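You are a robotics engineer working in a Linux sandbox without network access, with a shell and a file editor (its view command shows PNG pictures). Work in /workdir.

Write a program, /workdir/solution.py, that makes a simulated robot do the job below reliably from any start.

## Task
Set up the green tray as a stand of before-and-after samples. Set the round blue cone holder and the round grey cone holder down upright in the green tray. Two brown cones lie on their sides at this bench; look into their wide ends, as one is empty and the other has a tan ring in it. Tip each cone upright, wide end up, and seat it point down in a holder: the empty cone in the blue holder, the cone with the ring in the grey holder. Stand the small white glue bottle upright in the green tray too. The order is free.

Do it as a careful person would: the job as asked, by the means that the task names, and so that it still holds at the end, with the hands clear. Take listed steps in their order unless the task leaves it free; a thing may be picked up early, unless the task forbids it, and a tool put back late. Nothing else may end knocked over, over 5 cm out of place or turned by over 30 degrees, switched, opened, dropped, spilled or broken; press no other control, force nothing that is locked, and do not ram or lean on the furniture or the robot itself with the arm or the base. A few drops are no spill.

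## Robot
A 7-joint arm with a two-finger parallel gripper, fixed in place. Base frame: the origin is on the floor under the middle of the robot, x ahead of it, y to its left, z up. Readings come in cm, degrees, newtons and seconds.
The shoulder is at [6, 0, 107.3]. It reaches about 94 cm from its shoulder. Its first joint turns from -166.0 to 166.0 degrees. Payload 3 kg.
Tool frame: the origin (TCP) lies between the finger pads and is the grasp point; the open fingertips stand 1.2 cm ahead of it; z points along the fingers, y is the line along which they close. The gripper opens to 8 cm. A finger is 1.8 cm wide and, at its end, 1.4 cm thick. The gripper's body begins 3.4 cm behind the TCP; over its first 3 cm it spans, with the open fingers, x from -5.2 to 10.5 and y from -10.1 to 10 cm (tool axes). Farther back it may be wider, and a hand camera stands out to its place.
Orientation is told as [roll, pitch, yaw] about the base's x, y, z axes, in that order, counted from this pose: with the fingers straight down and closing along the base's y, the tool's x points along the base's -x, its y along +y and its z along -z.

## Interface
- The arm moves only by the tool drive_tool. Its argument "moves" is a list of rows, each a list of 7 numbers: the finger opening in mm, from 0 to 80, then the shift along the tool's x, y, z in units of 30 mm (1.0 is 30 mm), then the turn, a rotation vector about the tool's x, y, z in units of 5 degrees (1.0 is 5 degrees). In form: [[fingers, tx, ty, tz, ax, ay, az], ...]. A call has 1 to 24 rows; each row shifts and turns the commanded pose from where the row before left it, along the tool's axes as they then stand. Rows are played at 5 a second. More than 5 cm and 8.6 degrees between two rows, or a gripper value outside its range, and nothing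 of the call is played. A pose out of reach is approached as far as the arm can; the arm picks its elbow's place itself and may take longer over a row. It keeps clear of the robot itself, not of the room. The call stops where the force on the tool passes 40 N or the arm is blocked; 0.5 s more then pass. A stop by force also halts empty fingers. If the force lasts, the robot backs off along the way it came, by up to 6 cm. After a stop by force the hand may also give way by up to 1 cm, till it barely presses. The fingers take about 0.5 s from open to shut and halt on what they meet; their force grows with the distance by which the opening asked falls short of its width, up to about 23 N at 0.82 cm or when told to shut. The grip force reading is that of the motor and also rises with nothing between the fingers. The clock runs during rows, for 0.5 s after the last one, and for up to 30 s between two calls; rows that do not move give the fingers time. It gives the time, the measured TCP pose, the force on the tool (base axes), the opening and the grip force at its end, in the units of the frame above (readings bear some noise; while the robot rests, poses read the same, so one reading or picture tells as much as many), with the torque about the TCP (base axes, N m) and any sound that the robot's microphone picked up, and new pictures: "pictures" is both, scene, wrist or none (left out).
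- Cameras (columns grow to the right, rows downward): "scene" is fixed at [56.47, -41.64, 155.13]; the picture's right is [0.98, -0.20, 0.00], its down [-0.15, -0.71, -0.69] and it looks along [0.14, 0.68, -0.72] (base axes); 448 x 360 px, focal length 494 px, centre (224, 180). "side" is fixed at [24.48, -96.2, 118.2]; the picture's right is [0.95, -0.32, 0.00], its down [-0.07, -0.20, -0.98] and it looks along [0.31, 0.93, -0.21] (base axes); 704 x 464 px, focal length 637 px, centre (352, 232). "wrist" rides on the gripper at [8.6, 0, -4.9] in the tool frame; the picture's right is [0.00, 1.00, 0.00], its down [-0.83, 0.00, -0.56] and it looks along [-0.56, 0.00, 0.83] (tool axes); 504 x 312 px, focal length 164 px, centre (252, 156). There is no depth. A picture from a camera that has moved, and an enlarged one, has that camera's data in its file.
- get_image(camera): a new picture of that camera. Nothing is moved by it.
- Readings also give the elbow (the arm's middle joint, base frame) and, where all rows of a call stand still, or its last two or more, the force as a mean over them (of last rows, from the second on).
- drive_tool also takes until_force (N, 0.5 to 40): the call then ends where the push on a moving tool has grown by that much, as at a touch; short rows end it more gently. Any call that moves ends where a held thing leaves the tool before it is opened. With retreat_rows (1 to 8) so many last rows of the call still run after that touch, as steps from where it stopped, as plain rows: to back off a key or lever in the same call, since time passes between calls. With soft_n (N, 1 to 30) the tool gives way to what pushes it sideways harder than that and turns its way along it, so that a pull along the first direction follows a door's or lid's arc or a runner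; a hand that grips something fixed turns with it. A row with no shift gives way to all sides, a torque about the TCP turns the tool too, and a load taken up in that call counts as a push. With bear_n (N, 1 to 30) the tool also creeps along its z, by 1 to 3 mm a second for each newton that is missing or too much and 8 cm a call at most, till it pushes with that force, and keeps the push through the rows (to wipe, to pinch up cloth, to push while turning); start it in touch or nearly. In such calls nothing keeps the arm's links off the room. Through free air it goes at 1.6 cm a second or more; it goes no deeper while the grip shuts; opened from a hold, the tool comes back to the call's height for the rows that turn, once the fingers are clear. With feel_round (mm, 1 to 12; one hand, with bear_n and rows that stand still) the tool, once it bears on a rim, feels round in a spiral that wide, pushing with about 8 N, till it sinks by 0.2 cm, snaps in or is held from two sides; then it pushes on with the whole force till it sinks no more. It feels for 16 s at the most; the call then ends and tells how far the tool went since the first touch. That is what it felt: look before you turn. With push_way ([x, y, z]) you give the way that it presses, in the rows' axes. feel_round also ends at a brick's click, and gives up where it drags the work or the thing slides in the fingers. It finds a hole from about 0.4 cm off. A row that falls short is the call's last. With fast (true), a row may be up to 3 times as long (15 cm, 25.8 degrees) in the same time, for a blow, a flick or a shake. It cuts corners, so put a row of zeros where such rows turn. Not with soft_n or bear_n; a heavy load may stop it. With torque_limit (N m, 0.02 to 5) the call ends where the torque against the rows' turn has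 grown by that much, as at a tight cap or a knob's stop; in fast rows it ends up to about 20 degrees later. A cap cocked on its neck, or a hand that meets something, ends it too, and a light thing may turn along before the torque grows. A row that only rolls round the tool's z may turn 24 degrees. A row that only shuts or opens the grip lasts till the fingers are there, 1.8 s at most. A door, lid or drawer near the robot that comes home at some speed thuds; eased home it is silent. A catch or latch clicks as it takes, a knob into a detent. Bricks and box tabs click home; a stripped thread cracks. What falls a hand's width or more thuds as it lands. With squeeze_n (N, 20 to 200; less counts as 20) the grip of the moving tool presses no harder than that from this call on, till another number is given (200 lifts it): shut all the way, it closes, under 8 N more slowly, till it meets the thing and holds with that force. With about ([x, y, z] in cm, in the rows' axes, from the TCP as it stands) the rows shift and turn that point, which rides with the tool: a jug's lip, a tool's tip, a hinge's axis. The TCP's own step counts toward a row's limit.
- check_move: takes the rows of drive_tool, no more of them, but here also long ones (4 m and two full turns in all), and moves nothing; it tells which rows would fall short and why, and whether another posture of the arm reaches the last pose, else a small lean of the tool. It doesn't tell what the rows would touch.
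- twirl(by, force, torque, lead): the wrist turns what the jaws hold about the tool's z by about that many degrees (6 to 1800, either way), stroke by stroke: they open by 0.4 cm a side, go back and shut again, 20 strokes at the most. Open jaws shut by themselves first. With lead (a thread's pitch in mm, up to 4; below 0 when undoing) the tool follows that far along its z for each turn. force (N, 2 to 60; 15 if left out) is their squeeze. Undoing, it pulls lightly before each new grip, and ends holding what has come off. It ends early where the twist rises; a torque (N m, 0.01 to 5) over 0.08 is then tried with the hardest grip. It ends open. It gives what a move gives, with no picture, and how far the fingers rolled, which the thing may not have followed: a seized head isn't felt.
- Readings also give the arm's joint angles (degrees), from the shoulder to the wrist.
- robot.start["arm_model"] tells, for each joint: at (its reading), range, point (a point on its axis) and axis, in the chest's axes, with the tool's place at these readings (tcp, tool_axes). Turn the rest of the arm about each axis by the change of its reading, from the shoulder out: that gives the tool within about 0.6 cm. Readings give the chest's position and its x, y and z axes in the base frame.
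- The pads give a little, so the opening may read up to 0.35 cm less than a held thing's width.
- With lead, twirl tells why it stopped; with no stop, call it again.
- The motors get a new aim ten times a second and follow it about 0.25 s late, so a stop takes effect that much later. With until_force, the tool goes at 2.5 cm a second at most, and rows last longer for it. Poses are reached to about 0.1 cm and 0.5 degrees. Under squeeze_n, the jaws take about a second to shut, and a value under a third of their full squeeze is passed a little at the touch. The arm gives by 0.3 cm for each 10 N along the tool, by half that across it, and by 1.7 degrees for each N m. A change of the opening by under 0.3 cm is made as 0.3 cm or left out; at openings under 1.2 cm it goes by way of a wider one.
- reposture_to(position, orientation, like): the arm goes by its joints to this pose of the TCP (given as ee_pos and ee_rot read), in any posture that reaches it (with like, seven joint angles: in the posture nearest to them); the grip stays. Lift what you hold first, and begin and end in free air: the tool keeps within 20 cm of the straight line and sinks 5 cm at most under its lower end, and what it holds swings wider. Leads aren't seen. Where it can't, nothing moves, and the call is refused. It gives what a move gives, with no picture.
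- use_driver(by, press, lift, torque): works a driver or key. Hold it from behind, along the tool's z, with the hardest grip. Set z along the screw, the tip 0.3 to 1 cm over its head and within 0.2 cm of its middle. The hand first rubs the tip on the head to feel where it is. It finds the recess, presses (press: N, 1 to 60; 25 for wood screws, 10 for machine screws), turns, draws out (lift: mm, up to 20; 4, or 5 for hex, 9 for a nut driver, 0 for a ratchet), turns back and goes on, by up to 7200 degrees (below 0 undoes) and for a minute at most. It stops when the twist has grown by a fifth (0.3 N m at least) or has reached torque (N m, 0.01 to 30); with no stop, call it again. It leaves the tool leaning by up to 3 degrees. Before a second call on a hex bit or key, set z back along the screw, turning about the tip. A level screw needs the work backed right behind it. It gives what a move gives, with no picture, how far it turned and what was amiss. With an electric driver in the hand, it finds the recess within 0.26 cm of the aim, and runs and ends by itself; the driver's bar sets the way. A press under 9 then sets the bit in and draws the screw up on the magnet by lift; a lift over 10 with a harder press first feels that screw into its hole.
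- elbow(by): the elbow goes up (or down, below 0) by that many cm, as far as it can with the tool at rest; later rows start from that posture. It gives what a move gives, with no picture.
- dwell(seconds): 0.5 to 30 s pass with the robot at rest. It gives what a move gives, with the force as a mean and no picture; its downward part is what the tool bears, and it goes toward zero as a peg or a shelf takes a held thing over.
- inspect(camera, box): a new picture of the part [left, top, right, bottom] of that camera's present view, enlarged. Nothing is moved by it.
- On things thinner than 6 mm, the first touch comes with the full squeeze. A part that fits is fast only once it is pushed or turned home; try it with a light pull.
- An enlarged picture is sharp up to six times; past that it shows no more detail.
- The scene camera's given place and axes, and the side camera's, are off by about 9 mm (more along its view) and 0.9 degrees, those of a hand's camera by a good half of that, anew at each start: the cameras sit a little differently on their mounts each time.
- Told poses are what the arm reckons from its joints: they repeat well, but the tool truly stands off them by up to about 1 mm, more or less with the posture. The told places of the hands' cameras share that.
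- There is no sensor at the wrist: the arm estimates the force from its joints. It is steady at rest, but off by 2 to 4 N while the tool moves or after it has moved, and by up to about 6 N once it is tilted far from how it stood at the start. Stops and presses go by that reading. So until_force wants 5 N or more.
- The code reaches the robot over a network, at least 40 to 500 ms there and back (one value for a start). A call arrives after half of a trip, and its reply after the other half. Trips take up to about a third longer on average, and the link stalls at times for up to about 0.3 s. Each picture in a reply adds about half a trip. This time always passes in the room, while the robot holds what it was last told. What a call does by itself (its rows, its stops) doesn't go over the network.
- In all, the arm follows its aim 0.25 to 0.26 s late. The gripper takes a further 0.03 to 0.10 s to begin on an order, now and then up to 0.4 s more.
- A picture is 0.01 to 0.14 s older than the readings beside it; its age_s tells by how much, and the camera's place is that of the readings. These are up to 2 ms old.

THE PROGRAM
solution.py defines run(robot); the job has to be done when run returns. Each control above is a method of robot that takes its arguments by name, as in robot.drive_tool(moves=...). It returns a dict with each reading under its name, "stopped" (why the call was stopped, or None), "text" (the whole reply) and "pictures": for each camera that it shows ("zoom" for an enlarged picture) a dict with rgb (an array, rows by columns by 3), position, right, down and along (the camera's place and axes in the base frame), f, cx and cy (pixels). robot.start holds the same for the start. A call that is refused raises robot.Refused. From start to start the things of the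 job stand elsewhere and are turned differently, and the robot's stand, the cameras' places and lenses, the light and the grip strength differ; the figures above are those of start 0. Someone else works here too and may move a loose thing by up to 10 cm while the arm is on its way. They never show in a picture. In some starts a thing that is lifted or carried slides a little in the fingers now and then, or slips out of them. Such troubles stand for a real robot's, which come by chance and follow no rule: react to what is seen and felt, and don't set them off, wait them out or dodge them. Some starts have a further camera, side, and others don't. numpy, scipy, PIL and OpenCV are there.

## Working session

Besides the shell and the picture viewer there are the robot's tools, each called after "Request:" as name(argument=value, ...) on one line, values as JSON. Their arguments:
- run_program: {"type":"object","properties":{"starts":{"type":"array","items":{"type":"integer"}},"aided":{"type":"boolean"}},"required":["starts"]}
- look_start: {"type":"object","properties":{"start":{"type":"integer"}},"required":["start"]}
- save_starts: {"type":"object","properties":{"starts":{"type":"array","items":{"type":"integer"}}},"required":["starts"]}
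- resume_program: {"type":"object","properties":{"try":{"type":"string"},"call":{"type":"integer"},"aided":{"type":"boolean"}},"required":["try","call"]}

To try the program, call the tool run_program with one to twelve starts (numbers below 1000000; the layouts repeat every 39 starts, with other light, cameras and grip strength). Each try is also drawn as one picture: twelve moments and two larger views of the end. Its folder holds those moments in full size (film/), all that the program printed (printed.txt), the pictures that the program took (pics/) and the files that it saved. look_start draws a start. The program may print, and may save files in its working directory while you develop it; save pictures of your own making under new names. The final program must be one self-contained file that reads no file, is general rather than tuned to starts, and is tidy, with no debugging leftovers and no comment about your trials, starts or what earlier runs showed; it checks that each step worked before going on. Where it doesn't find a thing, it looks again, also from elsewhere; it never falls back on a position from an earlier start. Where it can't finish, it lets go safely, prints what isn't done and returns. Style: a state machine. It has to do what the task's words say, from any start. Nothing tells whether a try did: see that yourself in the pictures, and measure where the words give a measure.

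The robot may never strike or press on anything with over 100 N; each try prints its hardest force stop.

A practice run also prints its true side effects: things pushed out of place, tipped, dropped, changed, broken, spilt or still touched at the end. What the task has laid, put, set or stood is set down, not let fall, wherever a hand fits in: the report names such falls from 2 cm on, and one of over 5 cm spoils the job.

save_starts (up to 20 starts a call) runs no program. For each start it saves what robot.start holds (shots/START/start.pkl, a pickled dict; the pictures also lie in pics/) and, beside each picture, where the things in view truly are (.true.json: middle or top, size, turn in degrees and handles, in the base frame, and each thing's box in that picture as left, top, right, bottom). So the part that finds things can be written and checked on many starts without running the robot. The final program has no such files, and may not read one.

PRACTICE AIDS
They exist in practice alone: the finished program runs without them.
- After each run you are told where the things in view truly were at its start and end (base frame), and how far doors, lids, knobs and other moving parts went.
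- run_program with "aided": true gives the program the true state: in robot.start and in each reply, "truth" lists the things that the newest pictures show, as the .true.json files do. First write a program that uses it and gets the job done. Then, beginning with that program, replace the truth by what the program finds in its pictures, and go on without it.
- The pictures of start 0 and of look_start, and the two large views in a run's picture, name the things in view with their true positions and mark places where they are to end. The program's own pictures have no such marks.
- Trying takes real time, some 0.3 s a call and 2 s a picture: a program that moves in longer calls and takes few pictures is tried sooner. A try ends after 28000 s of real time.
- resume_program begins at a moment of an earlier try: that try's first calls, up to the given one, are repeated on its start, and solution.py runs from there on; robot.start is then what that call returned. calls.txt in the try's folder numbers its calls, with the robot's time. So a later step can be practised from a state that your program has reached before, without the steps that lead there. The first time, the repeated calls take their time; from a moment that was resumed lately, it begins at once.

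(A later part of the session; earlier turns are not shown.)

```bash
cd /workdir && ls && wc -l src/*.py && cat mk.sh && cat src/h_job.py
```

```text
data.py
dev.py
ed.py
exp
mk.sh
mkr.sh
pics
runs
shots
solution.py
src
start0
tools.py
v
  265 src/a_geometry.py
  265 src/b_vision.py
  119 src/c_find.py
  201 src/d_reach.py
  374 src/e_plan.py
   93 src/f_arm.py
  126 src/g_eyes.py
  356 src/h_job.py
 1799 total
cd /workdir
if [ "$1" = final ]; then cat src/[a-z]_*.py > solution.py; else cat src/[a-z]_*.py exp/devlog.py > solution.py; fi
python -m pyflakes solution.py 2>/dev/null | grep -v "redefinition of unused 'run'"; python -c "import ast;ast.parse(open('solution.py').read())"


# ---------------------------------------------------------------- the state machine

State = Enum("State", "SURVEY IDENTIFY PLAN APPROACH GRASP CARRY TOW PLACE SEARCH REVIEW LEAVE")
LOOKING_HEIGHT = BENCH_Z + 32.0
LAST_LOOK = 5.0                         # how far before a grip the hand stops to look again
UNTOLD_CONES = ("first cone", "second cone")
MOST_STEPS, MOST_TRIES = 150, 8


def station(radius, bearing, spin=0.0, back=0.0):
    """A tool pose high over the bench. With no spin the camera looks away from the robot."""
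    return from_polar(radius, bearing, LOOKING_HEIGHT) @ turn("z", bearing + spin) @ shift(x=-back) @ FINGERS_DOWN


class Job:
    """Each state is a method that does one step and returns the next state."""

    def __init__(self, robot):
        self.robot, self.arm, self.scene = robot, Arm(robot), Scene()
        self.eyes = Eyes(robot, self.arm, self.scene)
        self.move = None                # the move under way
        self.holding = False
        self.adjustments = 0            # made to the move under way
        self.lost = {}                  # things to look for, and the points at which to look first
        self.tries = Counter()
        self.reviewed = False
        self.stations, self.surveyed = [], []

    def run(self):
        state = State.SURVEY
        for _ in range(MOST_STEPS):
            try:
                state = getattr(self, state.name.lower())()
            except self.robot.Refused as refusal:
                print(f"The robot refused a call: {refusal}")
                state = State.CARRY if self.holding else State.PLAN if self.scene.poses else State.LEAVE
            if state is State.LEAVE:
                break
        self.leave()

    # ---- looking

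    def go(self, goal):
        """Travel with an empty hand. A twisted arm is first set right in the free air over the tray."""
        arm, points = self.arm, self.scene.points()
        if not arm.is_twisted() and arm.travel(goal, points):
            return True
        if not arm.is_twisted() or "green tray" not in self.scene.poses:
            return False
        over_tray = self.tray_stations([0.0])[0]
        arm.travel(over_tray, points)
        arm.untwist(over_tray)
        return arm.travel(goal, points)

    def look_from(self, poses, enlarged=False):
        """Pictures from each of the poses that the arm can get to."""
        views = []
        for pose in poses:
            if self.go(pose):
                views += self.eyes.look(enlarged)
        return views

    def look_at(self, point, direction):
        for pose in viewpoints(point, direction, self.eyes.mount, self.scene.points())[:4]:
            views = self.look_from([pose])
            if views:
                return views
        return []

    def tray_stations(self, spins):
        return [station(*polar(self.scene.middle("green tray")), spin, 3.5) for spin in spins]

    def find_tray(self):
        """Place the tray roughly, then look at it from three sides. Returns those pictures."""
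        start = self.robot.start["pictures"]
        sweep_round = (self.look_from([station(52.0, bearing)]) for bearing in (0, 45, 90, -45, -90))
        for views in itertools.chain([[View(start["scene"])]], sweep_round):
            looks, tray = [], rough_tray(views) if views else None
            for spin in (90.0, 0.0, -90.0):
                if tray is not None:
                    self.scene.poses["green tray"] = tray
                    looks += self.look_from(self.tray_stations([spin]))
                    tray = rough_tray(looks) if looks else None
            if tray is not None:
                self.scene.poses["green tray"] = tray
                return looks
        self.scene.poses.pop("green tray", None)
        return []

    def survey(self):
        """Find the tray, the camera's true place on the hand, the loose things and the furniture."""
        scene, eyes = self.scene, self.eyes
        views = self.find_tray()
        if not views:
            return State.LEAVE
        eyes.calibrate(views, (2.0, 1.2, 0.6, 0.3))
        bearing = polar(scene.middle("green tray"))[1]

        beside = {side: from_polar(*grid(np.arange(60.0, 90.0, 2.0), bearing + side * np.arange(15.0, 32.0)),
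                                   BENCH_Z)[:, :3, 3] for side in (-1, 1)}
        side = max(beside, key=lambda side: mean_likeness(views, WHITE, beside[side])[0].mean())
        eyes.balance(views, beside[side])
        self.stations = [station(62.0, bearing + side * offset) for offset in (19.0, 38.0, 55.0, -19.0, -38.0)]
        views += self.look_from(self.stations[:2], enlarged=True)
        missing = ["blue holder", *UNTOLD_CONES, "grey holder", "glue bottle"]
        for _ in range(2):
            missing = [name for name in missing if not eyes.find(name, views, WHOLE_BENCH, doubt=0.12)]
            eyes.calibrate(views, (0.5, 0.3, 0.2))
        scene.furniture = find_furniture(views, scene.things())
        for name in missing:
            self.look_for(name, eyes.hunches[name][:3])
        scene.bench = np.vstack([apply(pose, shape.corners[shape.corners[:, 2] == 0])[:, :2]
                                 for shape, pose in scene.things()])
        self.surveyed = views
        return State.IDENTIFY

    def identify(self):
        """Look into the cones' wide ends to tell the one with the ring from the empty one."""
        scene, evidence, moved = self.scene, {}, False
        for name in [name for name in UNTOLD_CONES if name in scene.poses]:
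            for aside in (0.0, 40.0, -40.0):
                pose = scene.poses[name]
                mouth = apply(pose, CONE_LENGTH * UP[None])[0]
                views = self.look_at(mouth, turn("z", aside)[:3, :3] @ pose[:3, 2] + 0.5 * UP)
                sight = self.eyes.track(name, views, closely=True) if views else Sight.HIDDEN
                self.surveyed += views
                moved |= sight in (Sight.MOVED, Sight.GONE)
                if sight is Sight.GONE and not self.look_for(name, [scene.middle(name)]):
                    break
                lightness = self.eyes.ring_evidence(name, views) if sight in (Sight.SAME, Sight.MOVED) else None
                if lightness is not None:
                    evidence[name] = lightness
                    break
        if not moved:
            self.eyes.calibrate(self.surveyed, (0.3, 0.2))
        self.surveyed = []
        darker_first = sorted(UNTOLD_CONES, key=lambda name: evidence.get(name, 0.0))
        for name, kind in zip(darker_first, ("empty cone", "ring cone")):
            if evidence and name in scene.poses:
                scene.poses[kind] = scene.poses.pop(name)
        return State.PLAN

    def look_for(self, name, points):
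        """Look round each of some points from several sides, and then over the whole bench."""
        scene, eyes, handled = self.scene, self.eyes, bool(self.tries)
        if name == "green tray":
            views = self.look_from(self.tray_stations((0.0, -90.0)))
            tray = rough_tray(views) if views else None
            if tray is not None:
                scene.poses[name] = refine(TRAY, tray, views, scene.things(name), spans=(2.0, 1.0, 0.3)).pose
            return tray is not None
        scene.poses.pop(name, None)
        for point in points:
            (radius, bearing), views = polar(point), []
            for spins in ((0.0, -80.0), (80.0, 160.0)):
                poses = [shift(z=-7.0) @ station(min(radius, 74.0), bearing, spin, 6.0) for spin in spins]
                views += self.look_from(poses)
                if views and eyes.find(name, views, tiles_round(point, 20.0), toppled=handled):
                    return True
        views = self.look_from(self.tray_stations([0.0]))
        for stations in (self.stations[:2], self.stations[2:]):
            views += self.look_from(stations, enlarged=True)
            if views and eyes.find(name, views, WHOLE_BENCH, doubt=0.05, toppled=handled):
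                return True
        return False

    def check_scene(self, views, closely):
        """Compare the pictures with the scene. Notes what is lost, and tells whether anything changed."""
        changed = False
        for name in sorted(self.scene.poses, key=lambda name: (name not in closely, name not in SEATS)):
            if not (self.holding and name == self.move.name or self.scene.is_covered(name)):
                sight = self.eyes.track(name, views, name in closely)
                changed |= sight in (Sight.MOVED, Sight.GONE)
                if sight is Sight.GONE:
                    self.lost[name] = [self.scene.middle(name)]
        return changed

    def search(self):
        """Look for one of the lost things. None of them is trusted to be where it was."""
        for name in set(self.lost) - {"green tray"}:
            self.scene.poses.pop(name, None)
        name = next(iter(self.lost))
        if not self.look_for(name, self.lost.pop(name)):
            print(f"The {name} is not to be found.")
        return State.PLAN

    # ---- moving things

    def plan(self):
        if self.lost:
            return State.SEARCH
        self.move = Planner(self.scene, [name for name in JOBS if self.tries[name] >= MOST_TRIES]).next_move()
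        if self.move is None:
            return State.LEAVE if self.reviewed else State.REVIEW
        self.tries[self.move.name] += 1
        self.reviewed, self.adjustments = False, 0
        return State.APPROACH

    def approach(self):
        """Hover in front of the thing and make sure of its place."""
        pick = self.move.origin @ self.move.grip
        if not self.go(pick @ shift(z=-HOVER)):
            self.scene.failures.append(pick)
            return State.PLAN
        return State.GRASP if self.aim() else State.PLAN

    def aim(self):
        """Look at the thing that is to be gripped and correct the move. Tells whether it still holds."""
        move = self.move
        if self.check_scene(self.eyes.look(), closely=[move.name]):
            return False
        pose, grip = self.scene.poses[move.name], move.grip
        if SHAPES[move.name] is not CONE and lean(pose) < 10:
            grip = inverse(pose) @ shift(*(pose - move.origin)[:3, 3]) @ move.origin @ move.grip
        self.move = replace(move, origin=pose, grip=grip, goal=move.goal @ move.grip @ inverse(grip))
        return True

    def grasp(self):
        """Come in along the fingers, look once more, and grip."""
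        arm = self.arm
        pick = self.move.origin @ self.move.grip
        blocked = arm.move_to(pick @ shift(z=-LAST_LOOK), 2.0)
        if not blocked and not self.aim():
            arm.move_to(pick @ shift(z=-HOVER), 2.0)
            return State.PLAN
        pick = self.move.origin @ self.move.grip
        blocked = blocked or arm.move_to(pick @ shift(z=-LAST_LOOK + 0.5)) or arm.move_to(pick, until_force=14.0)
        if not blocked and arm.is_at(pick, 0.35, 3.0):
            arm.set_fingers(0.0)
            self.holding = self.has_hold()
            if self.holding:
                arm.move_to(shift(z=LIFT) @ pick, 0.5)
                return State.CARRY
        self.scene.failures.append(pick)
        return self.let_go()

    def has_hold(self):
        """Whether the opening fits the grip. If not, the thing may still hang by a narrower part."""
        least, most = GRIP_WIDTHS[SHAPES[self.move.name]]
        return least < self.arm.opening < most

    def carry(self):
        """Check the thing in the fingers and the place for it, and bring it over that place."""
        arm, scene, name = self.arm, self.scene, self.move.name
        if not self.has_hold():
            return self.dropped() if arm.is_empty() else State.PLACE
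        views = self.eyes.look()
        self.move = self.move.slid_to(self.eyes.grip_now(name, self.move.grip, views))
        scene.poses[name] = arm.pose @ inverse(self.move.grip)
        near_goal = arm.is_at(self.move.over_goal, 5.0, 40.0)
        self.check_scene(views, closely=[SEATS.get(name)] if near_goal else [])
        self.adjustments += 1
        if self.adjustments > 8:
            return State.PLACE
        needs_target = self.move.final or self.move.pull is not None
        if needs_target and (SEATS.get(name) in self.lost or "green tray" in self.lost):
            self.move = self.move.back(scene)
        for move in set_downs(scene, self.move):
            self.move = move
            if arm.is_at(move.over_goal, 1.2, 6.0):
                arm.move_to(move.over_goal, 0.5)
                return State.PLACE if move.pull is None else State.TOW
            before = arm.pose
            arrived = arm.travel(move.over_goal, scene.points(name), SHAPES[name], inverse(move.grip))
            if arrived or not self.has_hold():
                return State.CARRY
            scene.failures.append(move.goal @ move.grip)
            if not arm.is_at(before):
                return State.CARRY
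        return State.PLACE

    def tow(self):
        """Dip the cone's point into its holder, draw that nearer, and take the cone back."""
        arm, move, holder = self.arm, self.move, SEATS[self.move.name]
        hooked = move.goal @ move.grip
        if not arm.move_to(hooked, 1.0, until_force=8.0):
            arm.move_to(move.pull @ hooked, 0.5, until_force=14.0)
        self.scene.poses[holder] = shift(*(arm.pose - hooked)[:2, 3]) @ self.scene.poses[holder]
        self.lost[holder] = [self.scene.middle(holder)]
        arm.move_to(shift(z=HOOK_DEPTH + 3.0) @ arm.pose, 0.5)
        self.move, self.adjustments = move.back(self.scene), 0
        return State.CARRY

    def place(self):
        """Lower the thing till it bears on what is under it, and let go."""
        arm, shape = self.arm, SHAPES[self.move.name]
        held = inverse(self.move.grip)
        rest_z = self.move.goal[2, 3]
        if not arm.is_at(self.move.over_goal, 1.5, 8.0):
            rest_z = (arm.pose @ held)[2, 3] - shape.lowest(arm.pose @ held) + BENCH_Z
        for force in (6.0, 9.0):
            height = (arm.pose @ held)[2, 3] - rest_z
            arm.move_to(shift(z=-height - 2.2) @ arm.pose, 1.0, until_force=force)
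            if not self.has_hold() and arm.is_empty():
                return self.dropped()
            if (arm.pose @ held)[2, 3] - rest_z < 0.4:
                break
        pose, goal, name = arm.pose @ held, self.move.goal, self.move.name
        if difference(pose, self.move.origin)[0] < 2.0:
            self.scene.failures.append(arm.pose)
        seated = name in SEATS and self.move.final and difference(pose, goal)[0] < 2.0
        self.scene.fallen.discard(name)
        self.scene.poses[name] = goal if seated else self.scene.at_rest(name, pose)
        return self.let_go()

    def let_go(self):
        """Open the fingers, back off and see where the thing is."""
        self.arm.set_fingers(FULL_OPENING)
        self.holding = False
        self.arm.move_to(self.arm.pose @ shift(z=-HOVER), 2.0)
        self.check_scene(self.eyes.look(), closely=[self.move.name])
        return State.PLAN

    def dropped(self):
        """The thing has left the fingers: rise clear of it and look for it."""
        arm, name = self.arm, self.move.name
        print(f"The {name} slipped out of the fingers.")
        self.lost[name] = [arm.pose[:3, 3]]
        self.scene.fallen.add(name)
        self.holding = False
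        arm.move_to(shift(z=max(BENCH_Z + 18.0 - arm.pose[2, 3], 2.0)) @ arm.pose)
        arm.set_fingers(FULL_OPENING)
        self.scene.poses.pop(name)
        return State.PLAN

    # ---- ending

    def review(self):
        """Look over the tray from two sides to see that all stands as it should. Whatever
        doesn't is searched for once more, in case it was taken for something else."""
        scene = self.scene
        self.reviewed = True
        scene.fallen.clear()
        views = self.look_from(self.tray_stations((0.0, -90.0)))
        if views:
            self.check_scene(views, closely=list(scene.poses))
        for name in JOBS:
            if name not in scene.poses:
                self.lost[name] = [scene.middle("green tray")]
            elif not scene.is_done(name) and (name not in SEATS or scene.is_done(SEATS[name])):
                self.lost.setdefault(name, [])
        return State.PLAN

    def leave(self):
        if self.holding:
            self.place()
        if self.arm.pose[2, 3] < BENCH_Z + 20.0:
            self.arm.move_to(shift(z=BENCH_Z + 22.0 - self.arm.pose[2, 3]) @ self.arm.pose)
        undone = [name for name in JOBS if "green tray" not in self.scene.poses or not self.scene.is_done(name)]
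        print("Not in place: " + ", ".join(undone) if undone else "The stand of samples is set up.")


def run(robot):
    Job(robot).run()
```

```bash
cd /workdir && cat src/e_plan.py
```

```text
# ---------------------------------------------------------------- grips

@dataclass
class Grips:
    """Tool poses in a thing's frame, by kind and by copy. The copies of one kind differ by a
    turn about the thing's axis that makes no difference to where it is set down."""
    poses: np.ndarray
    turns: np.ndarray       # of the copies
    cost: np.ndarray
    firm: np.ndarray        # good enough for more than a short, low shift


def clear_grips(shape, poses, cost, firm, copy_turns):
    poses = turn("z", copy_turns) @ poses[:, None]
    way_in = [HAND_BODY.gaps(poses.reshape(-1, 4, 4) @ shift(z=-back), shape.points) for back in (0, 2, 4)]
    cost = cost[:, None] + 0.3 * crowding(np.min(way_in, 0), 0.25, 1.0).reshape(poses.shape[:2])
    usable = np.isfinite(cost).any(1)
    return Grips(poses[usable], copy_turns, cost[usable], firm[usable])


def side_grips(shape, flats, stances, turns, copy_turns):
    """Grips square across a thing's axis, best on its flats. A stance is the tool's tilt from that
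    axis, the TCP's height, and how far the TCP stays short of the axis."""
    stance, bearing, flip = grid(np.arange(len(stances)), turns, [0.0, 180.0])
    tilt, height, short = np.array(stances)[stance].T
    poses = (turn("z", bearing) @ shift(-short, 0.0, height) @ turn("y", -tilt)
             @ FINGERS_DOWN @ turn("z", flip))
    shallow = np.maximum(short - PAD_MIDDLE, 0.0)
    cost = 0.01 * tilt + 5.0 * shallow + excess(height, 5.0, 2.0)
    grips = clear_grips(shape, poses, cost, shallow < 0.2, copy_turns)
    askew = np.radians(heading(grips.poses[..., :3, 1]) - 90.0)
    grips.cost += 0.8 * np.sin(askew * flats / 2) ** 2
    return grips


def rim_grips():
    """Grips on two opposite flats of a cone, with the pads astride the rim of its mouth."""
    tilt, flip = grid([24.0, 32.0, 40.0, 48.0, 55.0, 62.0, 71.0], [0.0, 180.0])
    poses = (shift(-1.05, 0.0, CONE_LENGTH - 0.1) @ turn("y", -tilt) @ FINGERS_DOWN
             @ turn("z", flip) @ shift(z=-PAD_MIDDLE))
    return clear_grips(CONE, poses, ((tilt - 40.0) / 25.0) ** 2, tilt > 0, np.arange(6) * 60.0)


GRIP_WIDTHS = {HOLDER: (4.0, 6.6), CONE: (5.6, 7.6), BOTTLE: (0.8, 3.9)}     # openings that mean a hold


@cache
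def grips_for(shape):
    if shape is CONE:
        return rim_grips()
    if shape is HOLDER:
        stances = [(0, 3.7, 0.0), (12, 3.7, 0.05), (24, 3.9, 0.1), (34, 4.1, 0.2), (44, 4.3, 0.3),
                   (55, 4.0, 0.3), (75, 3.5, 0.3), (95, 3.3, 0.3)]
        stances += itertools.product((34, 42, 50), (4.9,), (0.5, 0.8, 1.05))
        return side_grips(HOLDER, 6, stances, np.arange(4) * 15.0, np.arange(6) * 60.0)
    stances = [*itertools.product((32, 40, 48, 56), (3.6, 4.3), (0.2,)),
               (63, 4.4, 0.47), (72, 4.6, 0.47), (80, 7.2, 0.45),           # for a bottle that lies
               *itertools.product((36, 44, 52), (4.6,), (0.5, 0.8)),        # for one at the end of reach
               *itertools.product((26, 38, 50), (7.5,), (0.2, 0.6))]        # on its cap
    return side_grips(BOTTLE, 2, stances, [0.0], np.arange(24) * 15.0)


# ---------------------------------------------------------------- the job

SHAPES = {"green tray": TRAY, "grey holder": HOLDER, "blue holder": HOLDER, "glue bottle": BOTTLE,
          "ring cone": CONE, "empty cone": CONE, "first cone": CONE, "second cone": CONE}
COLOURS = {"green tray": GREEN, "grey holder": GREY, "blue holder": BLUE, "glue bottle": WHITE,
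           **{name: BROWN for name, shape in SHAPES.items() if shape is CONE}}
SEATS = {"ring cone": "grey holder", "empty cone": "blue holder"}
JOBS = ("grey holder", "ring cone", "blue holder", "empty cone", "glue bottle")
SPOTS = box([-5.6, 0.0, 5.6], [-8.2, 0.0, 8.2], [TRAY_FLOOR])
LIFT = 1.0
REGRIP_COST, UNDONE_COST = 4.0, 100.0
EASY_REACH = 86.0                       # from the shoulder, seen from above
HOOK_DEPTH = 1.8                        # of a cone's point in the holder that it tows


class Scene:
    """Where the things of the job are, and the points of the furniture round them."""

    def __init__(self):
        self.poses = {}
        self.furniture = np.empty((0, 3))
        self.bench = np.empty((0, 2))       # points known to lie on the bench
        self.failures = []                  # tool poses that did not work out
        self.fallen = set()                 # things that have slipped and not been set down since

    def doubt(self, tools):
        """What tool poses cost more for being like those that failed."""
        cost = np.zeros(tools.shape[:-2])
        for failed in self.failures:
            local = inverse(failed) @ tools
            cost += 4.0 * ((np.linalg.norm(local[..., :3, 3], axis=-1) < 2.0)
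                           & (np.trace(local, axis1=-2, axis2=-1) > 3.85))
        return cost

    def things(self, *without):
        return [(SHAPES[name], pose) for name, pose in self.poses.items() if name not in without]

    def middle(self, name):
        return SHAPES[name].middle_at(self.poses[name])

    def points(self, *without):
        return np.vstack([self.furniture] + [apply(pose, shape.points) for shape, pose in self.things(*without)])

    def in_tray(self, points):
        local = apply(inverse(self.poses["green tray"]), points)
        return np.all(np.abs(local[..., :2]) < TRAY_INNER + 0.5, -1)

    def floor(self, points):
        return BENCH_Z + TRAY_FLOOR * self.in_tray(points)

    def spots(self, origin):
        """Places in the tray for an upright thing, each turned to face the shoulder. They lie away
        from its origin, so that a thing that has fallen into the tray isn't left where it fell."""
        points = apply(self.poses["green tray"], SPOTS)
        points = points[np.linalg.norm(points - origin[:3, 3], axis=1) > 6.0]
        return shift(*points.T) @ turn("z", polar(points)[1])

    def free_places(self, name, pose):
        """Some poses on free bench for a thing to rest as it does at a pose, and their costs."""
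        shape = SHAPES[name]
        middle, edges = shape.middle_at(pose), ConvexHull(self.bench).equations
        spots = middle + box(*[np.arange(-30.0, 30.1, 3.0)] * 2, [0.0])
        inside = -(spots[:, :2] @ edges[:, :2].T + edges[:, 2]).max(1)
        spots = spots[(inside > 0.5 * shape.radius) & ~self.in_tray(spots)]
        turns = [0.0] if lean(pose) < 10 else np.arange(-150.0, 181.0, 30.0)
        spot, angle = grid(np.arange(len(spots)), turns)
        places = (shift(*spots[spot].T) @ turn("z", angle) @ shift(*-middle)
                  @ shift(z=BENCH_Z - shape.lowest(pose)) @ pose)
        cost = (crowding(shape.gaps(places, self.points(name)), 1.5, 3.0)
                + excess(polar(spots[spot])[0], 76.0, 5.0) + 0.08 * np.linalg.norm(spots[spot] - middle, axis=1))
        order = np.argsort(cost)[:min(14 * len(turns), np.isfinite(cost).sum())]
        return places[order], cost[order]

    def headroom(self, name, pose):
        """How high a thing at a pose is over the bench or the tray's floor."""
        return SHAPES[name].lowest(pose) - self.floor(pose[None, :3, 3])[0]

    def at_rest(self, name, pose):
        """Where a thing comes to rest on the bench or the tray's floor if it is let go at a pose."""
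        if SHAPES[name] is CONE:
            pose = shift(*CONE.middle_at(pose)) @ resting(CONE, 90.0 - CONE_SLOPE, heading(pose[:3, 2]) + 90.0)
        elif lean(pose) < 20:
            pose = pose @ twist(-swing_and_twist(pose)[0])
        return shift(z=-self.headroom(name, pose)) @ pose

    def is_covered(self, name):
        """Whether this is a holder with its cone in it."""
        return any(holder == name and self.is_done(cone) for cone, holder in SEATS.items())

    def is_done(self, name):
        pose = self.poses.get(name)
        if pose is None or name in self.fallen:
            return False
        if name not in SEATS:
            foot = pose[None, :3, 3]
            return bool(self.in_tray(foot)[0] and lean(pose) < 4 and foot[0, 2] < self.floor(foot)[0] + 0.5)
        if not self.is_done(SEATS[name]):
            return False
        point = (inverse(self.poses[SEATS[name]]) @ pose)[:3, 3]
        return bool(np.hypot(*point[:2]) < 1.0 and point[2] < CONE_SEAT + 0.8 and lean(pose) < 7)


@dataclass
class Move:
    """Take a thing from its origin with a grip (the tool in its frame) and set it down at a goal."""
    name: str
    origin: np.ndarray
    grip: np.ndarray
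    goal: np.ndarray
    final: bool                 # the goal is in the tray, not a place to grip the thing anew
    pull: np.ndarray = None     # for a cone that is to hook its holder at the goal and tow it this way

    @property
    def over_goal(self):
        """The tool's pose before it lowers the thing; an upright cone has to clear its holder."""
        over_holder = self.name in SEATS and (self.final or self.pull is not None)
        return shift(z=HOLDER_HEIGHT + 1.0 if over_holder else 1.5) @ self.goal @ self.grip

    def slid_to(self, grip):
        """The move after the thing has slid in the fingers. The tool's pose at the origin stays."""
        return replace(self, origin=self.origin @ self.grip @ inverse(grip), grip=grip)

    def back(self, scene):
        """The move that puts the thing back where it was."""
        rise = max(-scene.headroom(self.name, self.origin), 0.0)
        return Move(self.name, self.origin, self.grip, shift(z=rise) @ self.origin, False)


class Options:
    """The ways to pick one thing up and to set it down at any of some targets."""

    def __init__(self, scene, name, targets, fixed, final=True):
        self.scene, self.name, self.targets, self.grips = scene, name, targets, grips_for(SHAPES[name])
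        self.final, pose = final, scene.poses[name]
        tools = pose @ self.grips.poses
        self.picks = Stances(tools, scene.floor(pose[None, :3, 3]), fixed, self.grips.cost + scene.doubt(tools))
        tools = targets[:, None, None] @ self.grips.poses
        cost = np.where(self.grips.firm | (not final), 0.0, np.inf)[:, None] + scene.doubt(tools)
        self.places = Stances(tools, scene.floor(targets[:, :3, 3])[:, None, None], fixed, cost)

    def crowding(self, other, pose):
        """What the picks and the places cost more with another thing at that pose."""
        points = apply(pose, SHAPES[other].points)
        places = self.places.crowding(points)
        if other != SEATS.get(self.name):
            places += crowding(SHAPES[self.name].gaps(self.targets, points), 0.8, 3.0)[:, None, None]
        return self.picks.crowding(points), places

    def best_move(self, picks, places):
        """The cheapest pair of a pick and a place that has a route between them."""
        rolling = np.abs(self.picks.roll[:, :, None] - self.places.roll[:, :, None])
        cost = picks[:, :, None] + places[:, :, None] + 0.008 * rolling
        points = self.scene.points(self.name)
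        for _ in range(6):
            target, kind, pick, place = np.unravel_index(cost.argmin(), cost.shape)
            if np.isinf(cost[target, kind, pick, place]):
                break
            grip = self.grips.poses[kind, pick]
            goal = self.places.tools[target, kind, place] @ inverse(grip)
            move = Move(self.name, self.scene.poses[self.name], grip, goal, self.final)
            if routes(shift(z=LIFT) @ self.picks.tools[kind, pick], self.picks.roll[kind, pick],
                      move.over_goal, points, SHAPES[self.name], inverse(grip)):
                return move
            cost += 1.0 * ((np.abs(self.picks.roll - self.picks.roll[kind, pick]) < 45)[:, :, None]
                           & (np.abs(self.places.roll - self.places.roll[target, kind, place]) < 45)[:, :, None])
            cost[target, kind, pick, place] = np.inf
        return None


class Planner:
    """Finds the order, the spots in the tray and the grips that leave the most room throughout."""

    def __init__(self, scene, given_up=()):
        self.scene = scene
        self.names = [name for name in JOBS if name in scene.poses]
        self.open = [name for name in self.names if not scene.is_done(name)
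                     and all(n in scene.poses and n not in given_up for n in (name, SEATS.get(name, name)))]
        fixed = scene.points(*self.open)

        # A thing's place 0 is where it is; a cone's place n + 1 is the seat in its holder's place n.
        self.places, self.options = {}, {}
        for name in self.names:
            targets = np.empty((0, 4, 4))
            if name in self.open:
                targets = (self.places[SEATS[name]] @ shift(z=CONE_SEAT) if name in SEATS
                           else scene.spots(scene.poses[name]))
                self.options[name] = Options(scene, name, targets, fixed)
            self.places[name] = np.vstack([scene.poses[name][None], targets])
        self.struck = set()     # things with their targets, or with None for a shift, that have no route
        self.memory = {}

    @remembered
    def crowding(self, name, other, place):
        return self.options[name].crowding(other, self.places[other][place])

    def costs(self, name, state):
        """The costs of picks and places, with each thing at the place that the state gives."""
        picks, places = self.options[name].picks.cost, self.options[name].places.cost
        for other, place in zip(self.names, state):
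            if other != name:
                more = self.crowding(name, other, place)
                picks, places = picks + more[0], places + more[1]
        return picks, places

    def steps(self, state):
        """Each possible next step: the cost to the job's end, the thing, its target, and if it goes direct."""
        at = dict(zip(self.names, state))
        waiting = [name for name in self.open if at[name] == 0]
        for name in waiting:
            if SEATS.get(name) in waiting:
                continue
            picks, places = self.costs(name, state)
            direct = (picks.min(1) + places.min(2)).min(1)
            regripped = picks.min() + REGRIP_COST + places.min((1, 2))
            for target in [at[SEATS[name]]] if name in SEATS else range(len(direct)):
                if np.isfinite(regripped[target]):
                    rest = self.least_cost(tuple({**at, name: target + 1}.values()))
                    if (name, target) not in self.struck:
                        yield direct[target] + rest, name, target, True
                    if (name, None) not in self.struck:
                        yield regripped[target] + rest, name, target, False

    @remembered
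    def least_cost(self, state):
        waiting = sum(name in self.open and place == 0 for name, place in zip(self.names, state))
        return min([UNDONE_COST * waiting] + [step[0] for step in self.steps(state)])

    def next_move(self):
        """The first move of the cheapest plan. A step with no route is struck out, and the plan is made anew."""
        state = (0,) * len(self.names)
        for cone, holder in SEATS.items():
            if cone in self.open and holder in self.open and np.isinf(self.options[holder].picks.cost.min()):
                move = self.tow_move(cone, holder, self.costs(cone, state)[0])
                if move:
                    return move
        for _ in range(20):
            cost, name, target, direct = min(self.steps(state), default=(np.inf, None, None, None))
            if np.isinf(cost):
                break
            picks, places = self.costs(name, state)
            if direct:
                only = np.where(np.arange(len(places)) == target, 0.0, np.inf)[:, None, None]
                move = self.options[name].best_move(picks, places + only)
            else:
                move = self.shift_move(name, places[target].min(1))
            if move:
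                return move
            self.struck.add((name, target if direct else None))
            self.memory.pop("least_cost", None)
        return None

    def shift_move(self, name, onward):
        """Lay a cone or stand another thing on free bench, where it can be gripped well for the way on."""
        pose = self.scene.poses[name]
        if name not in SEATS and lean(pose) > 10:
            pose = shift(*pose[:3, 3])
        targets, cost = self.scene.free_places(name, pose)
        if not len(targets):
            return None
        options = Options(self.scene, name, targets, self.scene.points(name), final=False)
        places = options.places.cost
        cost = cost + ((places + options.grips.cost).min(2) + onward).min(1)
        return options.best_move(options.picks.cost, places + cost[:, None, None])

    def tow_move(self, cone, holder, picks):
        """Hook a holder that is out of reach with the point of its cone, to draw it nearer."""
        pose = self.scene.poses[holder]
        radius, bearing = polar(pose[:3, 3])
        if radius < EASY_REACH + 2.0 or lean(pose) > 10.0:
            return None
        slant, spin = grid([0.0, 7.0, 14.0, 21.0, 28.0], [-20.0, 0.0, 20.0])
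        hooks = (from_polar(radius, bearing, BENCH_Z + HOLDER_HEIGHT - HOOK_DEPTH)
                 @ turn("z", bearing) @ turn("y", -slant) @ turn("z", spin))
        options = Options(self.scene, cone, hooks, self.scene.points(cone), final=False)
        move = options.best_move(picks, options.places.cost + (slant[:, None, None] / 10.0) ** 2)
        for aside in (0.0, 2.0, -2.0, 4.0, -4.0) if move else ():
            way = straight(np.eye(4), from_polar(EASY_REACH, bearing + aside, pose[2, 3]) @ shift(*-pose[:3, 3]))
            if (HOLDER.gaps(way @ pose, self.scene.points(holder)).min() > 1.0
                    and HAND.gaps(way @ move.goal @ move.grip, self.scene.points(cone, holder)).min() > 1.0):
                return replace(move, pull=way[-1])
        return None


def set_downs(scene, move):
    """Ways to set down a thing that is in the hand: as planned if that still fits, else at
    another good place, else back where it was, else on free bench."""
    name, back = move.name, move.back(scene)

    def best_of(moves, cost):
        goals = np.array([other.goal for other in moves])
        gaps = SHAPES[name].gaps(goals, scene.points(name, SEATS.get(name)))
        cost = cost + crowding(gaps, 0.4, 2.0) + scene.doubt(goals @ move.grip)
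        cost = Stances(goals @ move.grip, scene.floor(goals[:, :3, 3]), scene.points(name), cost).cost
        return [moves[k] for k in np.argsort(cost)[:6] if np.isfinite(cost[k])]

    places = move.goal[None]
    if move.final and name in SEATS:
        places = scene.poses[SEATS[name]][None] @ shift(z=CONE_SEAT) if scene.is_done(SEATS[name]) else []
    elif move.final:
        places = scene.spots(move.origin)
    elif move.pull is not None:
        places = shift(*(scene.poses[SEATS[name]] - move.goal)[:2, 3]) @ places
    turns = grips_for(SHAPES[name]).turns if move.final else [0.0]
    moves = [replace(move, goal=goal) for place in places for goal in place @ turn("z", turns)]
    cost = [np.dot(difference(other.goal, move.goal), [0.4, 0.03]) for other in moves]
    yield from best_of(moves + [back], np.array(cost + [20.0]))

    places, cost = scene.free_places(name, back.goal)
    if len(places):
        yield from best_of([replace(back, goal=place) for place in places], cost)
```

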